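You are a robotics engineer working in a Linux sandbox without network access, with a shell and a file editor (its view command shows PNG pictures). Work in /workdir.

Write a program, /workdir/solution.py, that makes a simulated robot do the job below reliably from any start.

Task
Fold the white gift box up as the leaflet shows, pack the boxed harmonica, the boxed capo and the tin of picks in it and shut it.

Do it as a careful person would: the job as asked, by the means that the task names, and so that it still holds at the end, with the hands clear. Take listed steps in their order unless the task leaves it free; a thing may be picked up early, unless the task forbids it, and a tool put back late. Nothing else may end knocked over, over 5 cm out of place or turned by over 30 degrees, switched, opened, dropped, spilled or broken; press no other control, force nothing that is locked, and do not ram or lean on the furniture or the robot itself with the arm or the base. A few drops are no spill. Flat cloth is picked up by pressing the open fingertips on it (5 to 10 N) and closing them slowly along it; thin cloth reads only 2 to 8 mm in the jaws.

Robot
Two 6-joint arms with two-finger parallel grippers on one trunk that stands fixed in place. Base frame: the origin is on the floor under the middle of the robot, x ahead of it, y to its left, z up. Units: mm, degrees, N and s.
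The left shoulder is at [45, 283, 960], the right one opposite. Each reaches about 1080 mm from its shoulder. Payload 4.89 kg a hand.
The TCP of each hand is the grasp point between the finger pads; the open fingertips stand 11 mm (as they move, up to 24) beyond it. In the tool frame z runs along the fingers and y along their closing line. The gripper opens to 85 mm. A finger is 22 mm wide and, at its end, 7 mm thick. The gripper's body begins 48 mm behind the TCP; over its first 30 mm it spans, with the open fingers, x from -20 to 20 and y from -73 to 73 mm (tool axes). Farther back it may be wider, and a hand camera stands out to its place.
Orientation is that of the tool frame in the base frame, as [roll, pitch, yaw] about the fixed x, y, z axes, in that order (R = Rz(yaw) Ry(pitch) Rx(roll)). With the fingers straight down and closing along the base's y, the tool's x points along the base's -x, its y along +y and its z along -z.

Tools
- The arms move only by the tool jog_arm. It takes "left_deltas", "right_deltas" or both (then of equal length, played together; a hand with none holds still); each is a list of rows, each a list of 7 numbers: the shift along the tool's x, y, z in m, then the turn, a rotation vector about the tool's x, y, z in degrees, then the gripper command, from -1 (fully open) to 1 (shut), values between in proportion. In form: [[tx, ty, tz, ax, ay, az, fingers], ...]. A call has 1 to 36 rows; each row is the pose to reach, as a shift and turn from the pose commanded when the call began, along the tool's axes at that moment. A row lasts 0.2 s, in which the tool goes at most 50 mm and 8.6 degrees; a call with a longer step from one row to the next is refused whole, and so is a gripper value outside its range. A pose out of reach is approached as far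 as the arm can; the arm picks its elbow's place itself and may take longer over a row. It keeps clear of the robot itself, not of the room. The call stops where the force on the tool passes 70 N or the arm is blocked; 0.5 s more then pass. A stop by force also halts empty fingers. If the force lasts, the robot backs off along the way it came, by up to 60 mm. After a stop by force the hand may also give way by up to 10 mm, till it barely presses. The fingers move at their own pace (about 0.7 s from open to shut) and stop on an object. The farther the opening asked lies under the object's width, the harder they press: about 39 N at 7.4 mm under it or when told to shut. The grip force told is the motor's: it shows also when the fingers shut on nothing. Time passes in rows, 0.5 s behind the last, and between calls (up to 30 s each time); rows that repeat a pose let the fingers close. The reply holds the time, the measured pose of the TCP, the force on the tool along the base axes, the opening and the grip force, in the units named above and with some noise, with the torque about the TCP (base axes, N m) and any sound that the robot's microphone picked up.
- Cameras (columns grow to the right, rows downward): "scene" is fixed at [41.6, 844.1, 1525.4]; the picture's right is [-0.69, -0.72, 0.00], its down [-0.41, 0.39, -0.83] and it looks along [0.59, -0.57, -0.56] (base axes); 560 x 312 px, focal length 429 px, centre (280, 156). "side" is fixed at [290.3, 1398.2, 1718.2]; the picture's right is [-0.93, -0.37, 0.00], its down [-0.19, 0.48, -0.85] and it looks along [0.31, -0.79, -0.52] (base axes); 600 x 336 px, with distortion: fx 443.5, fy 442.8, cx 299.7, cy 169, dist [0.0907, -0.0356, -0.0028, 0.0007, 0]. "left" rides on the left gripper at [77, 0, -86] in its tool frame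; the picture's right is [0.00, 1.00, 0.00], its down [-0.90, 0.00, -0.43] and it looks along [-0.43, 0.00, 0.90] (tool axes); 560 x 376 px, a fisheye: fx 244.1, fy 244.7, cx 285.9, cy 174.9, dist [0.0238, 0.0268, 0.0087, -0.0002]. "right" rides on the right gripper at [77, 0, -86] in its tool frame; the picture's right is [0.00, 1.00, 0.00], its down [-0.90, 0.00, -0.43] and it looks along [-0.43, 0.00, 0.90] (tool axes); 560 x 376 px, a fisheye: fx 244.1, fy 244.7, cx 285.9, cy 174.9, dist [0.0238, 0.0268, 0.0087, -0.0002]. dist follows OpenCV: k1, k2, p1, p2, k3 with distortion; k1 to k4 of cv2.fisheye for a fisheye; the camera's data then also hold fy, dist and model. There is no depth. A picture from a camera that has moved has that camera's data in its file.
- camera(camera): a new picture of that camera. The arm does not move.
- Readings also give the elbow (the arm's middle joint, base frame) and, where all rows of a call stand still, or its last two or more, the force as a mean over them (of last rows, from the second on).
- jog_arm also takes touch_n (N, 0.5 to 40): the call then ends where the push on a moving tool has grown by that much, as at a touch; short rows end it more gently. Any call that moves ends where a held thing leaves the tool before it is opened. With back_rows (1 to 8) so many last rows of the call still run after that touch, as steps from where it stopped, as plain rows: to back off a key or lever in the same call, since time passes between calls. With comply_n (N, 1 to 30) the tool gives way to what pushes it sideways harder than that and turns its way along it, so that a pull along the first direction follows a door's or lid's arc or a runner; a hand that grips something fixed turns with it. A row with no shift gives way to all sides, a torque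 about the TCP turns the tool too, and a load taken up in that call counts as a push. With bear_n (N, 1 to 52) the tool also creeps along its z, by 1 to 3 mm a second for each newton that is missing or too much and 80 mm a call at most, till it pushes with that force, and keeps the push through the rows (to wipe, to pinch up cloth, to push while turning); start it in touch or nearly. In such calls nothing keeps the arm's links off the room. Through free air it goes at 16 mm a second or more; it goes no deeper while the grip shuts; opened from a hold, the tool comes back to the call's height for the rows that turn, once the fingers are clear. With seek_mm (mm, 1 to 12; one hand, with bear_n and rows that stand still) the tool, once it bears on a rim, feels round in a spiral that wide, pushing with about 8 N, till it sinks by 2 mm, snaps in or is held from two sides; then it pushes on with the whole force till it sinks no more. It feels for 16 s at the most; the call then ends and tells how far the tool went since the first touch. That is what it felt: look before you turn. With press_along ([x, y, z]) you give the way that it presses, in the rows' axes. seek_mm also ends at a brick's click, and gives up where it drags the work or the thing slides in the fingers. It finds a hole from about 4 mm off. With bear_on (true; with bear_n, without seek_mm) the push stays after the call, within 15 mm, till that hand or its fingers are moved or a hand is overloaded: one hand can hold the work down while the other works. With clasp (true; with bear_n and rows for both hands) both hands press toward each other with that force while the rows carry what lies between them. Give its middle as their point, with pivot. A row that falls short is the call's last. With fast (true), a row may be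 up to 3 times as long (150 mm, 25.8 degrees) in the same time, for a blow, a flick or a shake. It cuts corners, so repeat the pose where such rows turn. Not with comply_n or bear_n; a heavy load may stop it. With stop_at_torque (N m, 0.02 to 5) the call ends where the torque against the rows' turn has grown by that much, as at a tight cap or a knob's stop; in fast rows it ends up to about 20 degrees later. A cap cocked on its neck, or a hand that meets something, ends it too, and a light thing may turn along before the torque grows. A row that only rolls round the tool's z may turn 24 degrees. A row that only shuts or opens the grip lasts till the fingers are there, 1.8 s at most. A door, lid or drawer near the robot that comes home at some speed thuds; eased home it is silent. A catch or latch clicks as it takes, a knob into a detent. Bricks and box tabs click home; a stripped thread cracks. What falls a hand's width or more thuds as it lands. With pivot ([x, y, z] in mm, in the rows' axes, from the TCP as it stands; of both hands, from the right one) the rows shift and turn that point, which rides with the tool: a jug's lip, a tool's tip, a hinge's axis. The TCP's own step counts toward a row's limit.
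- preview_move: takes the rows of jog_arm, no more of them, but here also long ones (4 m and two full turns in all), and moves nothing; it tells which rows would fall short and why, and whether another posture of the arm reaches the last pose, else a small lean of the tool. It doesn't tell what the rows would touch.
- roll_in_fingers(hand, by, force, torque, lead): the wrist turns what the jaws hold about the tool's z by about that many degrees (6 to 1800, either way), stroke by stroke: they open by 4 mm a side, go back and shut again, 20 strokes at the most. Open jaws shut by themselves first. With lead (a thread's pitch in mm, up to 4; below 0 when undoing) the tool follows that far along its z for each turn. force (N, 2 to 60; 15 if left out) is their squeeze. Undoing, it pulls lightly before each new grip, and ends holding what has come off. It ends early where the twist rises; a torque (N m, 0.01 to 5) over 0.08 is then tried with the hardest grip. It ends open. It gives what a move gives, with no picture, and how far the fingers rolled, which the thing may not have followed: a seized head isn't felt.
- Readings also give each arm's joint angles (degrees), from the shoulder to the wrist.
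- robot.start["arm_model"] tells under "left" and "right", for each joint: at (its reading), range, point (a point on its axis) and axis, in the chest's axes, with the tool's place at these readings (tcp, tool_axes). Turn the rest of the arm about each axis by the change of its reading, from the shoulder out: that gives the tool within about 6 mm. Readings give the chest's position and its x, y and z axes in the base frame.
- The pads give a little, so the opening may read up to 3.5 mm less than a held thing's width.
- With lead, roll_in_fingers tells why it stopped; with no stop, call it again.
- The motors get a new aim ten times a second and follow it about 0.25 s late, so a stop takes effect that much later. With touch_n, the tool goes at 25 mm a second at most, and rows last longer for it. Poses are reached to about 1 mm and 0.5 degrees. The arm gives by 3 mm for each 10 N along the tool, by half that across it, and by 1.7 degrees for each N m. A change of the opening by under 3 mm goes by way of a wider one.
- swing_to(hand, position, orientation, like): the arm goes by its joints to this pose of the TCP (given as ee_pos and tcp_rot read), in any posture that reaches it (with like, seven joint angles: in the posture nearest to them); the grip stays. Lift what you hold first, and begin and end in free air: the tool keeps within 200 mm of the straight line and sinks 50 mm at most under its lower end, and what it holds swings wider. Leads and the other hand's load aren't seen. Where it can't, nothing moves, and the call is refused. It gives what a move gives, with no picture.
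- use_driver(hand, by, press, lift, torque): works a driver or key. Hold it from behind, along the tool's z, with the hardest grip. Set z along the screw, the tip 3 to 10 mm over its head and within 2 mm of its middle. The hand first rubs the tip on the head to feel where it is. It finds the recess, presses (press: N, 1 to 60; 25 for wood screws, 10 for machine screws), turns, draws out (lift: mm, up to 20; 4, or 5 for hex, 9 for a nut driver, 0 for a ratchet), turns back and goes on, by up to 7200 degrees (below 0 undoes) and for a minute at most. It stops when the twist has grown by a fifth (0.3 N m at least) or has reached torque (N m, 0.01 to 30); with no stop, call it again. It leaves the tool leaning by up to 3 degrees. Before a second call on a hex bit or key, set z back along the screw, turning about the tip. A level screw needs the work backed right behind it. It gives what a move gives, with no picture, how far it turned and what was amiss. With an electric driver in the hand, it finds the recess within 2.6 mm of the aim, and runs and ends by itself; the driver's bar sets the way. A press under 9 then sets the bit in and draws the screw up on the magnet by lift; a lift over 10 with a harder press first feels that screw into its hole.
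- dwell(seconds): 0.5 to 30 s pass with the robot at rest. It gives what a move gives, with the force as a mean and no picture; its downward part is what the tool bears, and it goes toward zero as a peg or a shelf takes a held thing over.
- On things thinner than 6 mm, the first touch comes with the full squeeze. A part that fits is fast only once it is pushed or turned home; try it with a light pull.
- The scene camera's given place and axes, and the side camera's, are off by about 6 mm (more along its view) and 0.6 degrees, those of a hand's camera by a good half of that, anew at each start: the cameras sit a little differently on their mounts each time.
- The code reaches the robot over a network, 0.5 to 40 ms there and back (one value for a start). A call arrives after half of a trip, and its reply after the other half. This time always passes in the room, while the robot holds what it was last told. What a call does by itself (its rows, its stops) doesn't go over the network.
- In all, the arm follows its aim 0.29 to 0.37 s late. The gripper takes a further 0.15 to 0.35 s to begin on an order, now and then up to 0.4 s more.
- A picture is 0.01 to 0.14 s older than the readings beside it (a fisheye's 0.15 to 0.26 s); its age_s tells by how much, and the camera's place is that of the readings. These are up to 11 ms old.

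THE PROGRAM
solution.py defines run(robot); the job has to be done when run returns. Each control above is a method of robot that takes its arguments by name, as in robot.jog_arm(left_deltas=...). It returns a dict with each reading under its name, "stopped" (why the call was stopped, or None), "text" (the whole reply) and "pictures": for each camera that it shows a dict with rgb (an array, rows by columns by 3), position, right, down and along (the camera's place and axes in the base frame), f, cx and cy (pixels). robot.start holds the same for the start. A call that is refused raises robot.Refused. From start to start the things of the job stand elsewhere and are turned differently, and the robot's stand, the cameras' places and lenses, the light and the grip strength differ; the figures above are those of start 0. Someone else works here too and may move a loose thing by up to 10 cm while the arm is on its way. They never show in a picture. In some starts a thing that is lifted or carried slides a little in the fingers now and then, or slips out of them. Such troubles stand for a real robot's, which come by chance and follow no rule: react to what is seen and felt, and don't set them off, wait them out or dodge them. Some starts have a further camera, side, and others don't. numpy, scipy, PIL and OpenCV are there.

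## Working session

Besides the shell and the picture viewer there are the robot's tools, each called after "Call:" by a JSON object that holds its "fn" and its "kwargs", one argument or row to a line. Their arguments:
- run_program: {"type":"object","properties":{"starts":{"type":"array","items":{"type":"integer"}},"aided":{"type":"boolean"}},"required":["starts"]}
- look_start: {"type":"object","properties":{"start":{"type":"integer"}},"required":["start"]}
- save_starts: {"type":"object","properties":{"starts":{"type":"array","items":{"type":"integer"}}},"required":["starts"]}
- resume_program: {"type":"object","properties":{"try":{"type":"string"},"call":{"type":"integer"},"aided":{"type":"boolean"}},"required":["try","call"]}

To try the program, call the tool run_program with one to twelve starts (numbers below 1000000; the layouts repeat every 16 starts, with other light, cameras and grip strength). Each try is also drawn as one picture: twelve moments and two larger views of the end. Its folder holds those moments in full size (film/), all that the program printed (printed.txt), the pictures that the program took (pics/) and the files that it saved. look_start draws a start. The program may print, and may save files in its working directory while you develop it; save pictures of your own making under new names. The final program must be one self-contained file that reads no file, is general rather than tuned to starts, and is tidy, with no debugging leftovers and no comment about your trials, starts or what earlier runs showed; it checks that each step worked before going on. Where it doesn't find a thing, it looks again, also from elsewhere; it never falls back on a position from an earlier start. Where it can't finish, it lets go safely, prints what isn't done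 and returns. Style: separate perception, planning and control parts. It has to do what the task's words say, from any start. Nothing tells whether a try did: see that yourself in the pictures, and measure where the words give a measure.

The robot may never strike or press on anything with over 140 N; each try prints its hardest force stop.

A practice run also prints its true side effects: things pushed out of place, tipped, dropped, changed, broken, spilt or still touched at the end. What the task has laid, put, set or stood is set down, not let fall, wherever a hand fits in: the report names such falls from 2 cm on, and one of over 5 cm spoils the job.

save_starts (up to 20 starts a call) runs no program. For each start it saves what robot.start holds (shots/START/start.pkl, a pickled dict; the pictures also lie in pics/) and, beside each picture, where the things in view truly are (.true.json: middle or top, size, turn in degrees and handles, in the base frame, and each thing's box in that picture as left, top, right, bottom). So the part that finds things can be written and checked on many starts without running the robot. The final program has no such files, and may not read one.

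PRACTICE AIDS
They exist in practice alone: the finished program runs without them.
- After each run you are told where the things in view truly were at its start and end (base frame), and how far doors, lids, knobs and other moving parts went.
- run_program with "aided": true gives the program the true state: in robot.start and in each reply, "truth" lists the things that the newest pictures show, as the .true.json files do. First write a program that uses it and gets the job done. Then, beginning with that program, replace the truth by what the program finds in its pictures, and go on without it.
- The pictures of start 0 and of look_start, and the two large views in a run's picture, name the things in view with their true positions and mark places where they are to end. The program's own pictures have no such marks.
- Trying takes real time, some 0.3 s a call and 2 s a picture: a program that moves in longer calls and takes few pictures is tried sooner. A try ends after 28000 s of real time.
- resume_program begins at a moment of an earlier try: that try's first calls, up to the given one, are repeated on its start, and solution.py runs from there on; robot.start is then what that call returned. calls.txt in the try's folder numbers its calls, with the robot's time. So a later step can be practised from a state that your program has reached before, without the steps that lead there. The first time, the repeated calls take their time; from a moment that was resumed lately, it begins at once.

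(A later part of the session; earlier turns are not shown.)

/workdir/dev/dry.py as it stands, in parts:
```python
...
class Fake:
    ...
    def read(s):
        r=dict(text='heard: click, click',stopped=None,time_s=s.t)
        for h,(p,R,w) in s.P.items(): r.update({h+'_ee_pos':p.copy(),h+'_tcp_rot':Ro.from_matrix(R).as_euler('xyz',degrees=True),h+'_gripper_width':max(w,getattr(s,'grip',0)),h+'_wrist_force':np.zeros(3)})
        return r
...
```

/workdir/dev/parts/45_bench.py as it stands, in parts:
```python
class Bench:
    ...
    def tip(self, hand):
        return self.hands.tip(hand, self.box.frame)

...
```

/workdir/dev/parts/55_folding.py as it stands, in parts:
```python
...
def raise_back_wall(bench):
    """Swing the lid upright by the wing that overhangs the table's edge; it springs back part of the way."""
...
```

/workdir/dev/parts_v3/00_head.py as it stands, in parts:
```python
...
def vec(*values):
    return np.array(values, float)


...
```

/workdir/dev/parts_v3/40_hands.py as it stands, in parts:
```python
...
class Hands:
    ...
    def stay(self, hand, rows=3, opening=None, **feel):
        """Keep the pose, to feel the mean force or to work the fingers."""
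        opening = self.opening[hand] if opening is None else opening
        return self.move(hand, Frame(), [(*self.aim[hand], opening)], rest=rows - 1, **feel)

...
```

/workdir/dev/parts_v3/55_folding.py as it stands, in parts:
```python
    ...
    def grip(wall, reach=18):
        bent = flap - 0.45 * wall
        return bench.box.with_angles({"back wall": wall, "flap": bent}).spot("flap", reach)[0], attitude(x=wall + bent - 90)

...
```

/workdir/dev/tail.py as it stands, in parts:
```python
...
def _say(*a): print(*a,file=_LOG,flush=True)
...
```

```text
truly, at the end (base frame, mm): white gift box middle [673.0, -81.0, 741.0], turned 0.0 degrees; boxed harmonica middle [644.0, -84.0, 753.0], turned 179.0 degrees; white gift box inside top [673.0, -80.0, 743.0], turned 0.0 degrees; boxed capo middle [697.0, -110.0, 752.0], turned 0.0 degrees; tin of picks middle [693.0, -35.0, 751.0], turned -89.0 degrees; white gift box wall top middle [674.0, -165.0, 795.0], turned to 79.0 degrees (shut 90.0, open 0.0); white gift box front wall middle [674.0, -168.0, 768.0], turned to 89.6 degrees (shut 90.0, open 0.0); white gift box inner wall middle [674.0, -161.0, 770.0], turned to 100.1 degrees (shut 90.0, open 0.0); white gift box lid flap middle [674.0, -157.0, 768.0], turned to 87.5 degrees (shut 90.0, open 0.0); white gift box left front ear middle [621.0, -165.0, 768.0], turned to 89.6 degrees (shut 90.0, open 0.0); white gift box right front ear middle [726.0, -164.0, 768.0], turned to 89.6 degrees (shut 90.0, open 0.0); white gift box lid middle [673.0, -75.0, 792.0], turned to 92.5 degrees (shut 90.0, open 0.0); white gift box left lid wing middle [597.0, -79.0, 771.0], turned to 93.0 degrees (shut 90.0, open 0.0); white gift box right lid wing middle [748.0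, -78.0, 772.0], turned to 95.1 degrees (shut 90.0, open 0.0); white gift box left side middle [591.0, -82.0, 768.0], turned to 89.5 degrees (shut 90.0, open 0.0); white gift box right side middle [755.0, -81.0, 768.0], turned to 89.5 degrees (shut 90.0, open 0.0)
truly, parts that move: white gift box lid flap turns from 90 (shut) to 0 (open) degrees: -0 at the start, -0 to 130.6 on the way, 87.5 at the end; white gift box left front ear turns from 90 (shut) to 0 (open) degrees: -0 at the start, -32.8 to 159.3 on the way, 89.6 at the end; white gift box left side turns from 90 (shut) to 0 (open) degrees: -0 at the start, -0 to 147.9 on the way, 89.5 at the end; white gift box left lid wing turns from 90 (shut) to 0 (open) degrees: 0 at the start, 0 to 163.4 on the way, 93 at the end; white gift box lid turns from 90 (shut) to 0 (open) degrees: 0 at the start, -0.5 to 92.5 on the way, 92.5 at the end; white gift box right lid wing turns from 90 (shut) to 0 (open) degrees: 0 at the start, 0 to 167.4 on the way, 95.1 at the end; white gift box left back ear turns from 90 (shut) to 0 (open) degrees: 0 at the start, -32.8 to 158.5 on the way, 89.6 at the end; white gift box front wall turns from 90 (shut) to 0 (open) degrees: -0 at the start, -0.1 to 90.5 on the way, 89.6 at the end
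OK 0:25s 1:118s 2:287s 3:320s 4:386s 5:433s 6:449s 7:553s 8:641s 9:744s

start 1048: the program ran to its end; ended at 709 s after 285 calls; force stops 0; side effects: none; picture: runs/077_start1048/film.png
truly, at the start (base frame, mm): white gift box middle [799.0, -13.0, 741.0], turned 12.0 degrees; boxed harmonica middle [806.0, 431.0, 750.0], turned -96.0 degrees; white gift box inside top [799.0, -11.0, 743.0], turned 12.0 degrees; boxed capo middle [717.0, -306.0, 749.0], turned -84.0 degrees; tin of picks middle [668.0, 430.0, 748.0], turned -38.0 degrees; white gift box lid flap middle [732.0, 305.0, 741.0], turned to -0.0 degrees (shut 90.0, open 0.0); white gift box left front ear middle [716.0, -145.0, 741.0], turned to -0.0 degrees (shut 90.0, open 0.0); white gift box left side middle [693.0, -35.0, 741.0], turned to -0.0 degrees (shut 90.0, open 0.0); white gift box left lid wing middle [657.0, 187.0, 741.0], turned to 0.0 degrees (shut 90.0, open 0.0); white gift box lid middle [754.0, 204.0, 741.0], turned to 0.0 degrees (shut 90.0, open 0.0); white gift box right lid wing middle [848.0, 227.0, 741.0], turned to 0.0 degrees (shut 90.0, open 0.0); white gift box left back ear middle [670.0, 75.0, 741.0], turned to 0.0 degrees (shut 90.0, open 0.0); white gift box front wall middle [822.0, -124.0, 741.0], turned to -0.0 degrees (shut 90.0, open 0.0); white gift box wall top middle [828.0, -153.0, 741.0], turned to -0.0 degrees (shut 90.0, open 0.0); white gift box inner wall middle [834.0, -182.0, 741.0], turned to -0.0 degrees (shut 90.0, open 0.0); white gift box back wall middle [776.0, 98.0, 741.0], turned to -0.0 degrees (shut 90.0, open 0.0)
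truly, at the end (base frame, mm): white gift box middle [727.0, -78.0, 741.0], turned 0.0 degrees; boxed harmonica middle [699.0, -78.0, 753.0], turned 178.0 degrees; white gift box inside top [727.0, -76.0, 743.0], turned 0.0 degrees; boxed capo middle [752.0, -108.0, 752.0], turned 0.0 degrees; tin of picks middle [745.0, -35.0, 751.0], turned 0.0 degrees; white gift box wall top middle [727.0, -162.0, 795.0], turned to 80.9 degrees (shut 90.0, open 0.0); white gift box front wall middle [727.0, -165.0, 768.0], turned to 89.5 degrees (shut 90.0, open 0.0); white gift box inner wall middle [727.0, -158.0, 769.0], turned to 98.2 degrees (shut 90.0, open 0.0); white gift box left front ear middle [675.0, -162.0, 768.0], turned to 89.6 degrees (shut 90.0, open 0.0); white gift box lid flap middle [727.0, -153.0, 766.0], turned to 85.3 degrees (shut 90.0, open 0.0); white gift box right front ear middle [779.0, -162.0, 768.0], turned to 89.6 degrees (shut 90.0, open 0.0); white gift box lid middle [727.0, -71.0, 791.0], turned to 94.5 degrees (shut 90.0, open 0.0); white gift box left lid wing middle [652.0, -74.0, 771.0], turned to 94.6 degrees (shut 90.0, open 0.0); white gift box left side middle [645.0, -78.0, 768.0], turned to 89.7 degrees (shut 90.0, open 0.0); white gift box right lid wing middle [802.0, -74.0, 771.0], turned to 94.8 degrees (shut 90.0, open 0.0); white gift box right side middle [809.0, -78.0, 768.0], turned to 89.7 degrees (shut 90.0, open 0.0)
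truly, parts that move: white gift box lid flap turns from 90 (shut) to 0 (open) degrees: -0 at the start, -0 to 126.7 on the way, 85.3 at the end; white gift box left front ear turns from 90 (shut) to 0 (open) degrees: -0 at the start, -49 to 155.6 on the way, 89.6 at the end; white gift box left side turns from 90 (shut) to 0 (open) degrees: -0 at the start, -0 to 151.9 on the way, 89.7 at the end; white gift box left lid wing turns from 90 (shut) to 0 (open) degrees: 0 at the start, 0 to 166.7 on the way, 94.6 at the end; white gift box lid turns from 90 (shut) to 0 (open) degrees: 0 at the start, -0.5 to 94.5 on the way, 94.5 at the end; white gift box right lid wing turns from 90 (shut) to 0 (open) degrees: 0 at the start, 0 to 167 on the way, 94.8 at the end; white gift box left back ear turns from 90 (shut) to 0 (open) degrees: 0 at the start, -49 to 159.3 on the way, 89.5 at the end; white gift box front wall turns from 90 (shut) to 0 (open) degrees: -0 at the start, -0.1 to 90.5 on the way, 89.5 at the end
OK 0:25s 1:87s 2:255s 3:288s 4:348s 5:396s 6:411s 7:516s 8:602s 9:706s

start 1011: the program ran to its end; ended at 747 s after 312 calls; force stops 0; side effects: none; picture: runs/077_start1011/film.png
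truly, at the start (base frame, mm): white gift box middle [755.0, -102.0, 741.0], turned 2.0 degrees; boxed harmonica middle [786.0, 318.0, 750.0], turned -90.0 degrees; white gift box inside top [755.0, -100.0, 743.0], turned 2.0 degrees; boxed capo middle [643.0, -340.0, 749.0], turned 12.0 degrees; tin of picks middle [680.0, 300.0, 748.0], turned 13.0 degrees; white gift box left lid wing middle [651.0, 120.0, 741.0], turned to 0.0 degrees (shut 90.0, open 0.0); white gift box lid flap middle [746.0, 223.0, 741.0], turned to -0.0 degrees (shut 90.0, open 0.0); white gift box lid middle [749.0, 119.0, 741.0], turned to 0.0 degrees (shut 90.0, open 0.0); white gift box left back ear middle [644.0, 8.0, 741.0], turned to 0.0 degrees (shut 90.0, open 0.0); white gift box inner wall middle [760.0, -274.0, 741.0], turned to -0.0 degrees (shut 90.0, open 0.0); white gift box left front ear middle [650.0, -217.0, 741.0], turned to -0.0 degrees (shut 90.0, open 0.0); white gift box wall top middle [759.0, -245.0, 741.0], turned to -0.0 degrees (shut 90.0, open 0.0); white gift box front wall middle [758.0, -215.0, 741.0], turned to -0.0 degrees (shut 90.0, open 0.0); white gift box back wall middle [752.0, 11.0, 741.0], turned to -0.0 degrees (shut 90.0, open 0.0); white gift box right lid wing middle [846.0, 125.0, 741.0], turned to 0.0 degrees (shut 90.0, open 0.0); white gift box left side middle [647.0, -105.0, 741.0], turned to -0.0 degrees (shut 90.0, open 0.0)
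truly, at the end (base frame, mm): white gift box middle [674.0, -81.0, 741.0], turned -1.0 degrees; boxed harmonica middle [646.0, -79.0, 753.0], turned 178.0 degrees; white gift box inside top [674.0, -79.0, 743.0], turned -1.0 degrees; boxed capo middle [699.0, -109.0, 752.0], turned -1.0 degrees; tin of picks middle [695.0, -38.0, 751.0], turned -91.0 degrees; white gift box wall top middle [673.0, -165.0, 795.0], turned to 78.7 degrees (shut 90.0, open 0.0); white gift box front wall middle [673.0, -168.0, 768.0], turned to 89.6 degrees (shut 90.0, open 0.0); white gift box inner wall middle [673.0, -161.0, 770.0], turned to 100.4 degrees (shut 90.0, open 0.0); white gift box lid flap middle [673.0, -157.0, 768.0], turned to 87.0 degrees (shut 90.0, open 0.0); white gift box right front ear middle [725.0, -165.0, 768.0], turned to 89.6 degrees (shut 90.0, open 0.0); white gift box left front ear middle [620.0, -164.0, 768.0], turned to 89.6 degrees (shut 90.0, open 0.0); white gift box lid middle [674.0, -75.0, 792.0], turned to 93.0 degrees (shut 90.0, open 0.0); white gift box right lid wing middle [749.0, -79.0, 771.0], turned to 94.9 degrees (shut 90.0, open 0.0); white gift box left lid wing middle [599.0, -77.0, 772.0], turned to 95.5 degrees (shut 90.0, open 0.0); white gift box right side middle [756.0, -82.0, 768.0], turned to 89.5 degrees (shut 90.0, open 0.0); white gift box left side middle [592.0, -80.0, 768.0], turned to 89.5 degrees (shut 90.0, open 0.0)
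truly, parts that move: white gift box left lid wing turns from 90 (shut) to 0 (open) degrees: 0 at the start, 0 to 168 on the way, 95.5 at the end; white gift box lid flap turns from 90 (shut) to 0 (open) degrees: -0 at the start, -0 to 127.3 on the way, 87 at the end; white gift box lid turns from 90 (shut) to 0 (open) degrees: 0 at the start, -0.5 to 93 on the way, 93 at the end; white gift box left back ear turns from 90 (shut) to 0 (open) degrees: 0 at the start, -33.1 to 157.7 on the way, 89.5 at the end; white gift box inner wall turns from 90 (shut) to 0 (open) degrees: -0 at the start, -0 to 123.5 on the way, 100.4 at the end; white gift box left front ear turns from 90 (shut) to 0 (open) degrees: -0 at the start, -33.2 to 155.5 on the way, 89.6 at the end; white gift box wall top turns from 90 (shut) to 0 (open) degrees: -0 at the start, -0 to 80.8 on the way, 78.7 at the end; white gift box front wall turns from 90 (shut) to 0 (open) degrees: -0 at the start, -0.1 to 90.5 on the way, 89.6 at the end
OK 0:25s 1:103s 2:271s 3:304s 4:366s 5:413s 6:429s 7:531s 8:639s 9:743s

start 1090: the program ran to its end; ended at 697 s after 287 calls; force stops 0; side effects: none; picture: runs/077_start1090/film.png
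truly, at the start (base frame, mm): white gift box middle [757.0, -132.0, 741.0], turned 5.0 degrees; boxed harmonica middle [740.0, 423.0, 750.0], turned -166.0 degrees; white gift box inside top [756.0, -130.0, 743.0], turned 5.0 degrees; boxed capo middle [777.0, -374.0, 749.0], turned 135.0 degrees; tin of picks middle [921.0, 388.0, 748.0], turned 145.0 degrees; white gift box left front ear middle [659.0, -254.0, 741.0], turned to -0.0 degrees (shut 90.0, open 0.0); white gift box lid flap middle [727.0, 192.0, 741.0], turned to -0.0 degrees (shut 90.0, open 0.0); white gift box inner wall middle [773.0, -304.0, 741.0], turned to -0.0 degrees (shut 90.0, open 0.0); white gift box wall top middle [770.0, -274.0, 741.0], turned to -0.0 degrees (shut 90.0, open 0.0); white gift box front wall middle [767.0, -245.0, 741.0], turned to -0.0 degrees (shut 90.0, open 0.0); white gift box left side middle [649.0, -142.0, 741.0], turned to 0.0 degrees (shut 90.0, open 0.0); white gift box left lid wing middle [639.0, 83.0, 741.0], turned to 0.0 degrees (shut 90.0, open 0.0); white gift box lid middle [736.0, 89.0, 741.0], turned to 0.0 degrees (shut 90.0, open 0.0); white gift box right front ear middle [875.0, -234.0, 741.0], turned to -0.0 degrees (shut 90.0, open 0.0); white gift box left back ear middle [639.0, -30.0, 741.0], turned to 0.0 degrees (shut 90.0, open 0.0); white gift box right lid wing middle [833.0, 101.0, 741.0], turned to 0.0 degrees (shut 90.0, open 0.0)
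truly, at the end (base frame, mm): white gift box middle [724.0, -82.0, 741.0], turned 0.0 degrees; boxed harmonica middle [696.0, -82.0, 753.0], turned 179.0 degrees; white gift box inside top [724.0, -80.0, 743.0], turned 0.0 degrees; boxed capo middle [750.0, -110.0, 752.0], turned -180.0 degrees; tin of picks middle [741.0, -37.0, 751.0], turned -180.0 degrees; white gift box wall top middle [723.0, -165.0, 795.0], turned to 78.7 degrees (shut 90.0, open 0.0); white gift box front wall middle [723.0, -169.0, 768.0], turned to 89.6 degrees (shut 90.0, open 0.0); white gift box inner wall middle [723.0, -162.0, 770.0], turned to 100.3 degrees (shut 90.0, open 0.0); white gift box left front ear middle [671.0, -165.0, 768.0], turned to 89.6 degrees (shut 90.0, open 0.0); white gift box lid flap middle [723.0, -157.0, 766.0], turned to 86.3 degrees (shut 90.0, open 0.0); white gift box right front ear middle [776.0, -165.0, 768.0], turned to 89.6 degrees (shut 90.0, open 0.0); white gift box lid middle [724.0, -76.0, 791.0], turned to 93.6 degrees (shut 90.0, open 0.0); white gift box left lid wing middle [648.0, -78.0, 771.0], turned to 95.2 degrees (shut 90.0, open 0.0); white gift box right lid wing middle [799.0, -78.0, 771.0], turned to 94.9 degrees (shut 90.0, open 0.0); white gift box left side middle [642.0, -82.0, 768.0], turned to 89.6 degrees (shut 90.0, open 0.0); white gift box right side middle [805.0, -82.0, 768.0], turned to 89.6 degrees (shut 90.0, open 0.0)
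truly, parts that move: white gift box left front ear turns from 90 (shut) to 0 (open) degrees: -0 at the start, -28.1 to 156.1 on the way, 89.6 at the end; white gift box lid flap turns from 90 (shut) to 0 (open) degrees: -0 at the start, -0 to 129.5 on the way, 86.3 at the end; white gift box inner wall turns from 90 (shut) to 0 (open) degrees: -0 at the start, -0 to 124.2 on the way, 100.3 at the end; white gift box wall top turns from 90 (shut) to 0 (open) degrees: -0 at the start, -0 to 80.9 on the way, 78.7 at the end; white gift box front wall turns from 90 (shut) to 0 (open) degrees: -0 at the start, -0.1 to 90.5 on the way, 89.6 at the end; white gift box left side turns from 90 (shut) to 0 (open) degrees: 0 at the start, 0 to 146.8 on the way, 89.6 at the end; white gift box left lid wing turns from 90 (shut) to 0 (open) degrees: 0 at the start, 0 to 167.6 on the way, 95.2 at the end; white gift box lid turns from 90 (shut) to 0 (open) degrees: 0 at the start, -0.5 to 93.6 on the way, 93.6 at the end
OK 0:24s 1:80s 2:248s 3:281s 4:344s 5:391s 6:406s 7:508s 8:590s 9:693s

start 1056: the program ran to its end; ended at 803 s after 298 calls; force stops 0; side effects: none; picture: runs/077_start1056/film.png
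truly, at the start (base frame, mm): white gift box middle [833.0, -120.0, 741.0], turned 37.0 degrees; boxed harmonica middle [766.0, 389.0, 750.0], turned 127.0 degrees; white gift box inside top [832.0, -118.0, 743.0], turned 37.0 degrees; boxed capo middle [803.0, -343.0, 749.0], turned -118.0 degrees; tin of picks middle [919.0, 384.0, 748.0], turned 149.0 degrees; white gift box left back ear middle [679.0, -95.0, 741.0], turned to 0.0 degrees (shut 90.0, open 0.0); white gift box lid flap middle [637.0, 139.0, 741.0], turned to -0.0 degrees (shut 90.0, open 0.0); white gift box left lid wing middle [620.0, 1.0, 741.0], turned to 0.0 degrees (shut 90.0, open 0.0); white gift box left side middle [747.0, -185.0, 741.0], turned to -0.0 degrees (shut 90.0, open 0.0); white gift box right lid wing middle [775.0, 119.0, 741.0], turned to 0.0 degrees (shut 90.0, open 0.0); white gift box lid middle [700.0, 57.0, 741.0], turned to -0.0 degrees (shut 90.0, open 0.0); white gift box back wall middle [765.0, -29.0, 741.0], turned to -0.0 degrees (shut 90.0, open 0.0); white gift box left front ear middle [815.0, -274.0, 741.0], turned to -0.0 degrees (shut 90.0, open 0.0); white gift box right back ear middle [851.0, 35.0, 741.0], turned to 0.0 degrees (shut 90.0, open 0.0); white gift box front wall middle [902.0, -210.0, 741.0], turned to -0.0 degrees (shut 90.0, open 0.0)
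truly, at the end (base frame, mm): white gift box middle [776.0, -79.0, 741.0], turned -1.0 degrees; boxed harmonica middle [748.0, -78.0, 753.0], turned -2.0 degrees; white gift box inside top [776.0, -77.0, 743.0], turned -1.0 degrees; boxed capo middle [801.0, -107.0, 752.0], turned -1.0 degrees; tin of picks middle [794.0, -33.0, 751.0], turned 89.0 degrees; white gift box wall top middle [775.0, -162.0, 795.0], turned to 78.6 degrees (shut 90.0, open 0.0); white gift box left front ear middle [722.0, -161.0, 768.0], turned to 89.6 degrees (shut 90.0, open 0.0); white gift box front wall middle [775.0, -166.0, 768.0], turned to 89.6 degrees (shut 90.0, open 0.0); white gift box inner wall middle [775.0, -159.0, 770.0], turned to 100.5 degrees (shut 90.0, open 0.0); white gift box lid flap middle [775.0, -154.0, 767.0], turned to 86.4 degrees (shut 90.0, open 0.0); white gift box right front ear middle [827.0, -163.0, 768.0], turned to 89.6 degrees (shut 90.0, open 0.0); white gift box lid middle [776.0, -72.0, 792.0], turned to 93.5 degrees (shut 90.0, open 0.0); white gift box left lid wing middle [701.0, -74.0, 771.0], turned to 95.2 degrees (shut 90.0, open 0.0); white gift box left side middle [694.0, -77.0, 768.0], turned to 89.6 degrees (shut 90.0, open 0.0); white gift box right lid wing middle [851.0, -76.0, 771.0], turned to 94.3 degrees (shut 90.0, open 0.0); white gift box right side middle [858.0, -80.0, 768.0], turned to 89.6 degrees (shut 90.0, open 0.0)
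truly, parts that move: white gift box left back ear turns from 90 (shut) to 0 (open) degrees: 0 at the start, -36.6 to 160.4 on the way, 89.5 at the end; white gift box lid flap turns from 90 (shut) to 0 (open) degrees: -0 at the start, -0 to 132.3 on the way, 86.4 at the end; white gift box left lid wing turns from 90 (shut) to 0 (open) degrees: 0 at the start, -0.3 to 167.6 on the way, 95.2 at the end; white gift box left side turns from 90 (shut) to 0 (open) degrees: -0 at the start, -0 to 148.7 on the way, 89.6 at the end; white gift box right lid wing turns from 90 (shut) to 0 (open) degrees: 0 at the start, 0 to 166.1 on the way, 94.3 at the end; white gift box lid turns from 90 (shut) to 0 (open) degrees: -0 at the start, -0.5 to 93.5 on the way, 93.5 at the end; white gift box back wall turns from 90 (shut) to 0 (open) degrees: -0 at the start, -0 to 90.5 on the way, 88.4 at the end; white gift box left front ear turns from 90 (shut) to 0 (open) degrees: -0 at the start, -36.7 to 160.6 on the way, 89.6 at the end
OK 0:28s 1:94s 2:337s 3:371s 4:436s 5:483s 6:498s 7:603s 8:695s 9:799s

start 1063: the program ran to its end; ended at 716 s after 278 calls; force stops 0; side effects: none; picture: runs/077_start1063/film.png
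truly, at the start (base frame, mm): white gift box middle [749.0, -28.0, 741.0], turned -1.0 degrees; boxed harmonica middle [735.0, 454.0, 750.0], turned 16.0 degrees; white gift box inside top [749.0, -26.0, 743.0], turned -1.0 degrees; boxed capo middle [690.0, -362.0, 749.0], turned -20.0 degrees; tin of picks middle [602.0, 396.0, 748.0], turned -149.0 degrees; white gift box left front ear middle [639.0, -138.0, 741.0], turned to -0.0 degrees (shut 90.0, open 0.0); white gift box wall top middle [746.0, -171.0, 741.0], turned to -0.0 degrees (shut 90.0, open 0.0); white gift box front wall middle [747.0, -141.0, 741.0], turned to -0.0 degrees (shut 90.0, open 0.0); white gift box inner wall middle [746.0, -200.0, 741.0], turned to -0.0 degrees (shut 90.0, open 0.0); white gift box left side middle [641.0, -26.0, 741.0], turned to -0.0 degrees (shut 90.0, open 0.0); white gift box right front ear middle [855.0, -143.0, 741.0], turned to -0.0 degrees (shut 90.0, open 0.0); white gift box right side middle [858.0, -30.0, 741.0], turned to -0.0 degrees (shut 90.0, open 0.0); white gift box lid flap middle [756.0, 297.0, 741.0], turned to -0.0 degrees (shut 90.0, open 0.0); white gift box left back ear middle [644.0, 87.0, 741.0], turned to 0.0 degrees (shut 90.0, open 0.0); white gift box left lid wing middle [656.0, 199.0, 741.0], turned to 0.0 degrees (shut 90.0, open 0.0); white gift box back wall middle [752.0, 85.0, 741.0], turned to -0.0 degrees (shut 90.0, open 0.0)
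truly, at the end (base frame, mm): white gift box middle [673.0, -76.0, 741.0], turned -1.0 degrees; boxed harmonica middle [647.0, -75.0, 753.0], turned -2.0 degrees; white gift box inside top [673.0, -74.0, 743.0], turned -1.0 degrees; boxed capo middle [700.0, -102.0, 752.0], turned 0.0 degrees; tin of picks middle [693.0, -32.0, 751.0], turned 89.0 degrees; white gift box wall top middle [672.0, -159.0, 795.0], turned to 78.6 degrees (shut 90.0, open 0.0); white gift box front wall middle [672.0, -163.0, 768.0], turned to 89.6 degrees (shut 90.0, open 0.0); white gift box inner wall middle [672.0, -156.0, 770.0], turned to 100.5 degrees (shut 90.0, open 0.0); white gift box lid flap middle [672.0, -151.0, 768.0], turned to 85.9 degrees (shut 90.0, open 0.0); white gift box right front ear middle [725.0, -160.0, 768.0], turned to 89.6 degrees (shut 90.0, open 0.0); white gift box left front ear middle [620.0, -159.0, 768.0], turned to 89.6 degrees (shut 90.0, open 0.0); white gift box lid middle [673.0, -69.0, 792.0], turned to 93.9 degrees (shut 90.0, open 0.0); white gift box right lid wing middle [749.0, -72.0, 771.0], turned to 94.3 degrees (shut 90.0, open 0.0); white gift box left lid wing middle [598.0, -71.0, 771.0], turned to 95.6 degrees (shut 90.0, open 0.0); white gift box right side middle [755.0, -77.0, 768.0], turned to 89.6 degrees (shut 90.0, open 0.0); white gift box left side middle [591.0, -75.0, 768.0], turned to 89.6 degrees (shut 90.0, open 0.0)
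truly, parts that move: white gift box left front ear turns from 90 (shut) to 0 (open) degrees: -0 at the start, -27.9 to 155.6 on the way, 89.6 at the end; white gift box wall top turns from 90 (shut) to 0 (open) degrees: -0 at the start, -0 to 80.7 on the way, 78.6 at the end; white gift box front wall turns from 90 (shut) to 0 (open) degrees: -0 at the start, -0.1 to 90.6 on the way, 89.6 at the end; white gift box inner wall turns from 90 (shut) to 0 (open) degrees: -0 at the start, -0 to 125.5 on the way, 100.5 at the end; white gift box left side turns from 90 (shut) to 0 (open) degrees: -0 at the start, -0 to 146.7 on the way, 89.6 at the end; white gift box right front ear turns from 90 (shut) to 0 (open) degrees: -0 at the start, -27.9 to 155 on the way, 89.6 at the end; white gift box right side turns from 90 (shut) to 0 (open) degrees: -0 at the start, -0 to 146.7 on the way, 89.6 at the end; white gift box lid flap turns from 90 (shut) to 0 (open) degrees: -0 at the start, -0 to 128.8 on the way, 85.9 at the end
OK 0:27s 1:66s 2:235s 3:269s 4:340s 5:388s 6:404s 7:512s 8:604s 9:712s

start 1069: the program ran to its end; ended at 724 s after 280 calls; force stops 0; side effects: none; picture: runs/077_start1069/film.png
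truly, at the start (base frame, mm): white gift box middle [717.0, -162.0, 741.0], turned -29.0 degrees; boxed harmonica middle [722.0, 424.0, 750.0], turned -171.0 degrees; white gift box inside top [717.0, -161.0, 743.0], turned -29.0 degrees; boxed capo middle [640.0, -417.0, 749.0], turned 122.0 degrees; tin of picks middle [854.0, 262.0, 748.0], turned -85.0 degrees; white gift box front wall middle [662.0, -262.0, 741.0], turned to -0.0 degrees (shut 90.0, open 0.0); white gift box wall top middle [648.0, -288.0, 741.0], turned to -0.0 degrees (shut 90.0, open 0.0); white gift box inner wall middle [634.0, -314.0, 741.0], turned to -0.0 degrees (shut 90.0, open 0.0); white gift box left front ear middle [568.0, -209.0, 741.0], turned to -0.0 degrees (shut 90.0, open 0.0); white gift box left side middle [622.0, -110.0, 741.0], turned to -0.0 degrees (shut 90.0, open 0.0); white gift box right front ear middle [757.0, -313.0, 741.0], turned to -0.0 degrees (shut 90.0, open 0.0); white gift box right side middle [811.0, -214.0, 741.0], turned to -0.0 degrees (shut 90.0, open 0.0); white gift box back wall middle [771.0, -63.0, 741.0], turned to -0.0 degrees (shut 90.0, open 0.0); white gift box left back ear middle [676.0, -12.0, 741.0], turned to 0.0 degrees (shut 90.0, open 0.0); white gift box right back ear middle [865.0, -115.0, 741.0], turned to 0.0 degrees (shut 90.0, open 0.0); white gift box lid middle [823.0, 32.0, 741.0], turned to 0.0 degrees (shut 90.0, open 0.0)
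truly, at the end (base frame, mm): white gift box middle [674.0, -114.0, 741.0], turned 0.0 degrees; boxed harmonica middle [647.0, -113.0, 753.0], turned 178.0 degrees; white gift box inside top [674.0, -112.0, 743.0], turned 0.0 degrees; boxed capo middle [699.0, -142.0, 752.0], turned 180.0 degrees; tin of picks middle [694.0, -70.0, 751.0], turned -90.0 degrees; white gift box wall top middle [674.0, -197.0, 795.0], turned to 78.3 degrees (shut 90.0, open 0.0); white gift box front wall middle [674.0, -200.0, 768.0], turned to 89.6 degrees (shut 90.0, open 0.0); white gift box inner wall middle [674.0, -193.0, 770.0], turned to 100.7 degrees (shut 90.0, open 0.0); white gift box lid flap middle [674.0, -189.0, 766.0], turned to 86.7 degrees (shut 90.0, open 0.0); white gift box right front ear middle [727.0, -197.0, 768.0], turned to 89.6 degrees (shut 90.0, open 0.0); white gift box left front ear middle [622.0, -197.0, 768.0], turned to 89.6 degrees (shut 90.0, open 0.0); white gift box lid middle [674.0, -108.0, 791.0], turned to 93.3 degrees (shut 90.0, open 0.0); white gift box right lid wing middle [750.0, -110.0, 771.0], turned to 94.8 degrees (shut 90.0, open 0.0); white gift box left lid wing middle [599.0, -110.0, 770.0], turned to 94.3 degrees (shut 90.0, open 0.0); white gift box right side middle [756.0, -114.0, 768.0], turned to 89.5 degrees (shut 90.0, open 0.0); white gift box left side middle [593.0, -113.0, 768.0], turned to 89.5 degrees (shut 90.0, open 0.0)
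truly, parts that move: white gift box front wall turns from 90 (shut) to 0 (open) degrees: -0 at the start, -0.1 to 90.5 on the way, 89.6 at the end; white gift box wall top turns from 90 (shut) to 0 (open) degrees: -0 at the start, -0 to 80.4 on the way, 78.3 at the end; white gift box inner wall turns from 90 (shut) to 0 (open) degrees: -0 at the start, -0 to 123.6 on the way, 100.7 at the end; white gift box left front ear turns from 90 (shut) to 0 (open) degrees: -0 at the start, -53.6 to 157.2 on the way, 89.6 at the end; white gift box left side turns from 90 (shut) to 0 (open) degrees: -0 at the start, -0 to 153.2 on the way, 89.5 at the end; white gift box right front ear turns from 90 (shut) to 0 (open) degrees: -0 at the start, -27.9 to 156.4 on the way, 89.6 at the end; white gift box right side turns from 90 (shut) to 0 (open) degrees: -0 at the start, -0 to 146.6 on the way, 89.5 at the end; white gift box back wall turns from 90 (shut) to 0 (open) degrees: -0 at the start, -0 to 90.5 on the way, 89 at the end
OK 0:27s 1:80s 2:249s 3:283s 4:352s 5:400s 6:416s 7:522s 8:613s 9:720s
```

```bash
cd /workdir; python3 - <<'E'
import glob,re
for d in sorted(glob.glob('runs/077_*')):
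    t=open(d+'/log.txt').read(); parts=re.split(r'^== ',t,flags=re.M)[1:]
    out=[]
    for p in parts[6:]:
        L=[l for l in p.split('\n') if l.startswith('LOOK')]
        sh=[float(re.findall(r'\d+/(\d\.\d+)',l)[-1]) for l in L]; multi=sum(len(re.findall(r'\d+/(\d\.\d+)',l))>1 for l in L)
        bw=re.findall(r'bw=(\S+)',L[0 if p[0]=='9' else -1])
        out.append('%s: n%d min%.2f%s bw%s'%(p[0],len(L),min(sh),'*'*multi,bw[0] if bw else '-'))
    last=[l for l in parts[7].split('\n') if l.startswith('LOOK')][-1]
    print(d[-4:],' | '.join(out),*re.findall(r' (f=\S+)',last),*re.findall(r'(err\([^)]*\))',last))
E
```

```text
1003 6: n1 min0.81 bw32/31 | 7: n5 min0.74 bw24/24 | 8: n4 min0.73 bw24/24 | 9: n2 min0.77 bw24/? f=69/68 err(0.1 0.3 0.2)
1008 6: n1 min0.72 bw31/31 | 7: n5 min0.70 bw24/24 | 8: n4 min0.69 bw24/24 | 9: n2 min0.68 bw24/? f=69/69 err(-1.4 1.4 -0.2)
1011 6: n1 min0.62 bw31/31 | 7: n5 min0.72 bw24/24 | 8: n5 min0.69 bw24/24 | 9: n2 min0.70 bw24/? f=68/66 err(0.1 -0.2 -0.1)
1017 6: n1 min0.74 bw34/32 | 7: n5 min0.73 bw25/24 | 8: n4 min0.65 bw25/24 | 9: n2 min0.68 bw25/? f=68/67 err(-0.2 1.3 0.4)
1038 6: n1 min0.71 bw33/31 | 7: n5 min0.76 bw24/24 | 8: n4 min0.69 bw24/24 | 9: n2 min0.69 bw25/? f=70/68 err(0.1 -0.9 0.3)
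1043 6: n1 min0.80 bw33/31 | 7: n5 min0.70 bw25/25 | 8: n4 min0.72 bw25/25 | 9: n2 min0.74 bw25/? f=71/68 err(0.4 0.8 0.4)
1048 6: n1 min0.67 bw32/31 | 7: n5 min0.66 bw24/24 | 8: n4 min0.72 bw24/24 | 9: n2 min0.72 bw24/? f=68/66 err(-0.1 0.8 0.1)
1056 6: n1 min0.69 bw32/31 | 7: n5 min0.71 bw24/24 | 8: n4 min0.65 bw25/24 | 9: n2 min0.66 bw25/? f=72/69 err(-0.1 -2.1 0.7)
1063 6: n1 min0.71 bw33/31 | 7: n5 min0.74 bw25/24 | 8: n4 min0.70 bw24/24 | 9: n2 min0.70 bw24/? f=69/68 err(1.2 0.6 0.7)
1069 6: n1 min0.68 bw33/31 | 7: n5 min0.70 bw24/24 | 8: n4 min0.64 bw24/24 | 9: n2 min0.66 bw24/? f=69/68 err(0.5 0.8 -0.1)
1090 6: n1 min0.80 bw32/31 | 7: n5 min0.74 bw24/24 | 8: n4 min0.74 bw24/24 | 9: n2 min0.73 bw24/? f=69/68 err(-0.9 -0.5 0.2)
1091 6: n1 min0.70 bw34/32 | 7: n5 min0.72 bw24/24 | 8: n4 min0.73 bw25/24 | 9: n2 min0.75 bw25/? f=70/68 err(-0.2 -0.7 0.3)
```

```bash
cd /workdir && cat dev/x1.py | head -30; cat > dev/x2.py <<'E'
def _twice(b): raise_back_wall(b); _say('again'); raise_back_wall(b)
STEPS=STEPS[:6]+(('the back wall',_twice),)+STEPS[7:]
_carry=carry; _drops=[1]
def carry(bench,hand,grip,frame,path):
    if _drops and hand=='left' and len(path)==2 and grip.size[1]>90:
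        _drops.pop(); tip,axes=path[0]
        _carry(bench,hand,grip,frame,[(vec(tip[0],255,tip[2]),axes)])
        bench.hands.stay(hand,3,opening=70); _say('DROPPED'); return False
    return _carry(bench,hand,grip,frame,path)
E
X=x2.py dev/b 070_start1004,070_start1057 6 9
```

```text
_carry=carry; _DROPS={44:[(19,30)],36:[(25,-68)]}
def carry(bench,hand,grip,frame,path):
    d=_DROPS.get(int(grip.size[0]))
    if not d or frame is not bench.box.frame: return _carry(bench,hand,grip,frame,path)
    x,y=d.pop(0); z=path[0][0][2]
    _carry(bench,hand,grip,frame,[(vec(x,y,z),path[0][1])])
    H=bench.hands; H.stay(hand,2,opening=grip.size[0]+14); H.wait(1); S=H.robot; T={}
    for c in ('scene',hand): T.update(S._note(S.camera(camera=c)))
    _say('DROP',[(n[-9:],bench.box.frame.from_base(t['centre']).round(),t['yaw'],t['tilt']) for n,t in T.items() if any(i.name in n and i.size[0]==grip.size[0] for i in ITEMS) or n=='white gift box'],[(_ab(n[15:]),t['now']) for n,t in T.items() if n[15:] in('back wall','lid','lid flap')])
    return False

resume /workdir/runs/070_start1004 step 6 call 162
resume /workdir/runs/070_start1057 step 6 call 146
```

Call:
{"fn": "resume_program", "kwargs": {
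  "try": "070_start1004",
  "call": 162,
  "aided": true
}}

```text
start 1004: the program ran to its end; ended at 777 s after 172 calls; force stops 0; side effects: none; picture: runs/078_start1004/film.png
truly, at the start (base frame, mm): white gift box middle [770.0, -162.0, 741.0], turned 8.0 degrees; boxed harmonica middle [624.0, 323.0, 750.0], turned -177.0 degrees; white gift box inside top [770.0, -160.0, 743.0], turned 8.0 degrees; boxed capo middle [677.0, -499.0, 749.0], turned -8.0 degrees; tin of picks middle [790.0, 259.0, 748.0], turned -103.0 degrees; white gift box lid flap middle [725.0, 160.0, 741.0], turned to -0.0 degrees (shut 90.0, open 0.0); white gift box left side middle [663.0, -176.0, 741.0], turned to -0.0 degrees (shut 90.0, open 0.0); white gift box left front ear middle [678.0, -288.0, 741.0], turned to -0.0 degrees (shut 90.0, open 0.0); white gift box lid middle [739.0, 58.0, 741.0], turned to 0.0 degrees (shut 90.0, open 0.0); white gift box left back ear middle [647.0, -65.0, 741.0], turned to 0.0 degrees (shut 90.0, open 0.0); white gift box left lid wing middle [642.0, 48.0, 741.0], turned to 0.0 degrees (shut 90.0, open 0.0); white gift box right lid wing middle [836.0, 74.0, 741.0], turned to 0.0 degrees (shut 90.0, open 0.0); white gift box front wall middle [785.0, -274.0, 741.0], turned to -0.0 degrees (shut 90.0, open 0.0); white gift box wall top middle [789.0, -303.0, 741.0], turned to -0.0 degrees (shut 90.0, open 0.0); yellow t-shirt middle [950.0, 444.0, 775.0], its own corners (two of the hem, then the upper outer ends) [[945.0, 363.0, 742.0], [927.0, 439.0, 741.0], [1048.0, 460.0, 741.0], [877.0, 383.0, 743.0]], the middle of its top edge [1002.0, 536.0, 742.0], 17% lying open; white gift box inner wall middle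 [793.0, -332.0, 741.0], turned to -0.0 degrees (shut 90.0, open 0.0)
truly, at the end (base frame, mm): white gift box middle [672.0, -83.0, 741.0], turned -1.0 degrees; white gift box inside top [672.0, -82.0, 743.0], turned -1.0 degrees; boxed capo middle [696.0, -112.0, 752.0], turned -1.0 degrees; white gift box wall top middle [672.0, -167.0, 795.0], turned to 78.4 degrees (shut 90.0, open 0.0); white gift box front wall middle [672.0, -170.0, 768.0], turned to 89.6 degrees (shut 90.0, open 0.0); white gift box inner wall middle [672.0, -163.0, 770.0], turned to 100.7 degrees (shut 90.0, open 0.0); white gift box lid flap middle [672.0, -159.0, 771.0], turned to 87.0 degrees (shut 90.0, open 0.0); white gift box lid middle [673.0, -76.0, 794.0], turned to 92.8 degrees (shut 90.0, open 0.0); white gift box right lid wing middle [748.0, -80.0, 773.0], turned to 95.0 degrees (shut 90.0, open 0.0); white gift box left lid wing middle [597.0, -79.0, 773.0], turned to 95.3 degrees (shut 90.0, open 0.0); white gift box right side middle [754.0, -84.0, 768.0], turned to 89.5 degrees (shut 90.0, open 0.0); white gift box left side middle [591.0, -83.0, 768.0], turned to 89.5 degrees (shut 90.0, open 0.0); white gift box back wall middle [673.0, 4.0, 768.0], turned to 87.7 degrees (shut 90.0, open 0.0); white gift box left back ear middle [621.0, 1.0, 768.0], turned to 89.5 degrees (shut 90.0, open 0.0); yellow t-shirt middle [950.0, 444.0, 775.0], its own corners (two of the hem, then the upper outer ends) [[945.0, 363.0, 742.0], [927.0, 439.0, 741.0], [1048.0, 460.0, 741.0], [877.0, 383.0, 743.0]], the middle of its top edge [1002.0, 536.0, 742.0], 17% lying open
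truly, parts that move: white gift box lid flap turns from 90 (shut) to 0 (open) degrees: -0 at the start, -0 to 126 on the way, 87 at the end; white gift box left side turns from 90 (shut) to 0 (open) degrees: -0 at the start, -0 to 89.5 on the way, 89.5 at the end; white gift box left front ear turns from 90 (shut) to 0 (open) degrees: -0 at the start, -0 to 89.6 on the way, 89.6 at the end; white gift box lid turns from 90 (shut) to 0 (open) degrees: 0 at the start, -0.4 to 92.8 on the way, 92.8 at the end; white gift box left back ear turns from 90 (shut) to 0 (open) degrees: 0 at the start, 0 to 90.1 on the way, 89.5 at the end; white gift box left lid wing turns from 90 (shut) to 0 (open) degrees: 0 at the start, 0 to 167.5 on the way, 95.3 at the end; white gift box right lid wing turns from 90 (shut) to 0 (open) degrees: 0 at the start, 0 to 167.4 on the way, 95 at the end; white gift box front wall turns from 90 (shut) to 0 (open) degrees: -0 at the start, -0 to 90.5 on the way, 89.6 at the end
OK 6:447s 7:548s 8:668s 9:773s
```

```bash
cd /workdir && dev/k 078; sed -n '/DROPPED/,$p' runs/078*/log.txt | grep ITEM | head -6 | cut -c1-170
```

```text
078_start1004 OK 6:447s 7:548s 8:668s 9:773s
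== 6 the back wall
 err(0.6 0.4 0.5) 181/0.64 bw=31/30 fw=90/0
 err(0.8 1.0 0.5) 129/0.59 bw=35/34 fw=90/0
== 7 the wings and the flap
 err(0.2 -11.4 0.3) 179/0.79 FLOOR=30/? bw=0/29 fw=90/0
 err(0.2 -11.5 0.3) 209/0.82 FLOOR=31/? bw=0/29 fw=90/0 nw=95/96
 err(-0.1 -10.8 -0.5) 200/0.73 FLOOR=31/? bw=0/29 fw=95/95 nw=95/96
 err(0.8 -11.0 -0.5) 236/0.75 FLOOR=31/? bw=0/29 f=69/66 fw=95/95 nw=95/96
 err(0.4 -0.8 0.2) 175/0.71 bw=31/31 f=69/66 fw=96/95 nw=96/96
== 8 packing
 err(0.5 -0.4 -0.5) 459/0.67 bw=31/? f=68/66 fw=97/95 nw=96/96
 err(0.6 -0.1 -0.5) 492/0.74 bw=32/31 f=68/66 fw=98/95 nw=96/96
 err(0.6 -0.7 -0.4) 287/0.57 bw=13/18 f=68/54 fw=98/95 nw=96/96
 err(0.2 0.4 -0.4) 493/0.67 bw=15/? f=68/54 fw=97/95 nw=95/96
 err(0.3 0.4 -0.5) 496/0.67 bw=15/18 f=66/54 fw=97/95 nw=95/96
== 9 shutting the lid
 err(0.5 0.3 -0.5) 471/0.65 bw=15/? f=66/54 fw=96/95 nw=95/96
 err(1.0 -0.3 0.3) 383/0.75 bw=89/88 f=88/87 fw=96/95 l=92/93 nw=95/95
ITEM #255 harmonica None true [([644.0, 196.0, 772.0], -173.0, 20)]
ITEM #257 harmonica None true [([644.0, 196.0, 772.0], -173.0, 20)]
ITEM #259 harmonica None true [([644.0, 196.0, 772.0], -173.0, 20)]
ITEM #261 harmonica (642.4 189.6 11) (31, 105, 21) fit 2.5 true [([644.0, 196.0, 772.0], -173.0, 20)]
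ITEM #264 harmonica (644.6 197.2 7) (31, 105, 21) fit 1.8 true [([644.0, 196.0, 772.0], -173.0, 20)]
ITEM #266 harmonica None true [([644.0, 196.0, 772.0], -173.0, 20)]
```

```bash
cd /workdir && dev/b final && python3 dev/unused.py && cp solution.py dev/final_v4.py; grep -nE "_say|_TRACE|truth|pickle|open\(" solution.py; diff dev/final_v3.py solution.py | grep '^>' | cut -c3-
```

```text
unused ['run']
undefined ['trouble']
longest 138 lines 1737
[]
    """A piece of the flat blank: what it hangs on, a point of that crease, the way out, its outline.

    The floor and the back wall hang on nothing: the crease between them stays on the table.
    """
        "floor": Panel("", (0, 86.5), (0, -1), symmetric((81.5, -86.5), (81.5, 86.5))),
        "back wall": Panel("", (0, 86.5), (0, 1), symmetric((79.7, 86.5), (79.7, 139.7))),
    def hold(self, hand, point, force, lean=30, above=26):
            self.travel(hand, point + above * UP, axes, 0)
    def let_go(self, rise=45, speed=200):
            self.hands.move(self.holder, Frame(), [(tip + rise * UP, axes)], speed=speed, rest=1)
SAG = 6  # the back wall's crease gives under the weight of the box
def raise_back_wall(bench):
    """Swing the lid upright by the wing that overhangs the table's edge; it springs back part of the way."""
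    axes, under = attitude(x=-20, y=-50), bending_tip("near wing", 0, 50)
    crease = Box(Frame()).spot("back wall", 0)[0]
    def pose(angle, inward):
        return crease + turn(angle * X) @ (under - crease) + inward * X, axes
        angles = np.arange(max(bench.angle("back wall") - 12, 0), 106, 7)
        bench.travel("left", *pose(angles[0], -16), 0)
        bench.go("left", [pose(angle, min(angle, 14)) for angle in angles], speed=100, rest=3)
        bench.go("left", [pose(angle, inward) for angle, inward in ((90, 14), (70, 14), (50, 14), (35, 14), (20, 14), (20, -25))])
        bench.box = bench.box.with_angles({"back wall": 31})
def fold_wings_and_flap(bench):
    """They only give to a fingertip while the lid is pinned to the table, which rocks the front of the box up."""
    bench.hold("right", vec(0, 170, CARD), 45, lean=22, above=80)
    bench.box = bench.box.with_angles({"floor": bench.angle("back wall") - SAG, "back wall": 0})
    bench.look("left", 290)
    for side in (NEAR, FAR):
        fold_panel(bench, "left", paired("wing", side), top=170, seconds=2, enough=87, push=14)
    fold_panel(bench, "left", "flap", top=132, seconds=0, enough=56, push=14)
    bench.travel("left", vec(0, 330, 200), lengthwise("left"), FULL_OPENING)
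    bench.let_go(rise=110, speed=50)
    bench.box = bench.box.with_angles({"floor": 0, "back wall": bench.angle("floor")})
    bench.look("left", 330, LID_RAISED)
def push_lid(bench, poses, seconds=0):
    """Push the lid from behind through these angles of back wall and lid, and ease it back."""
    axes = attitude(90, -45)
    path = [behind(bench.box.with_angles({"back wall": wall, "lid": lid}), "lid", 135 - lid / 3, axes) for wall, lid in poses]
    approach = [(path[0][0] + vec(0, y, z), axes) for y, z in ((80, 25), (50, 0))]
    bench.travel("left", *approach[0], 0)
    if bench.go("left", [*approach, *path], rest=3):
        bench.hands.wait(seconds)
    bench.go("left", [*path[:0:-2], path[0], *approach[::-1]])


    walls = np.linspace(np.clip(bench.angle("back wall") - 9, 8, 25), 90, 6)
    push_lid(bench, [(wall, 0) for wall in walls] + [(90, lid) for lid in range(8, 49, 8)], 30)
    ("the wings and the flap", fold_wings_and_flap),
```

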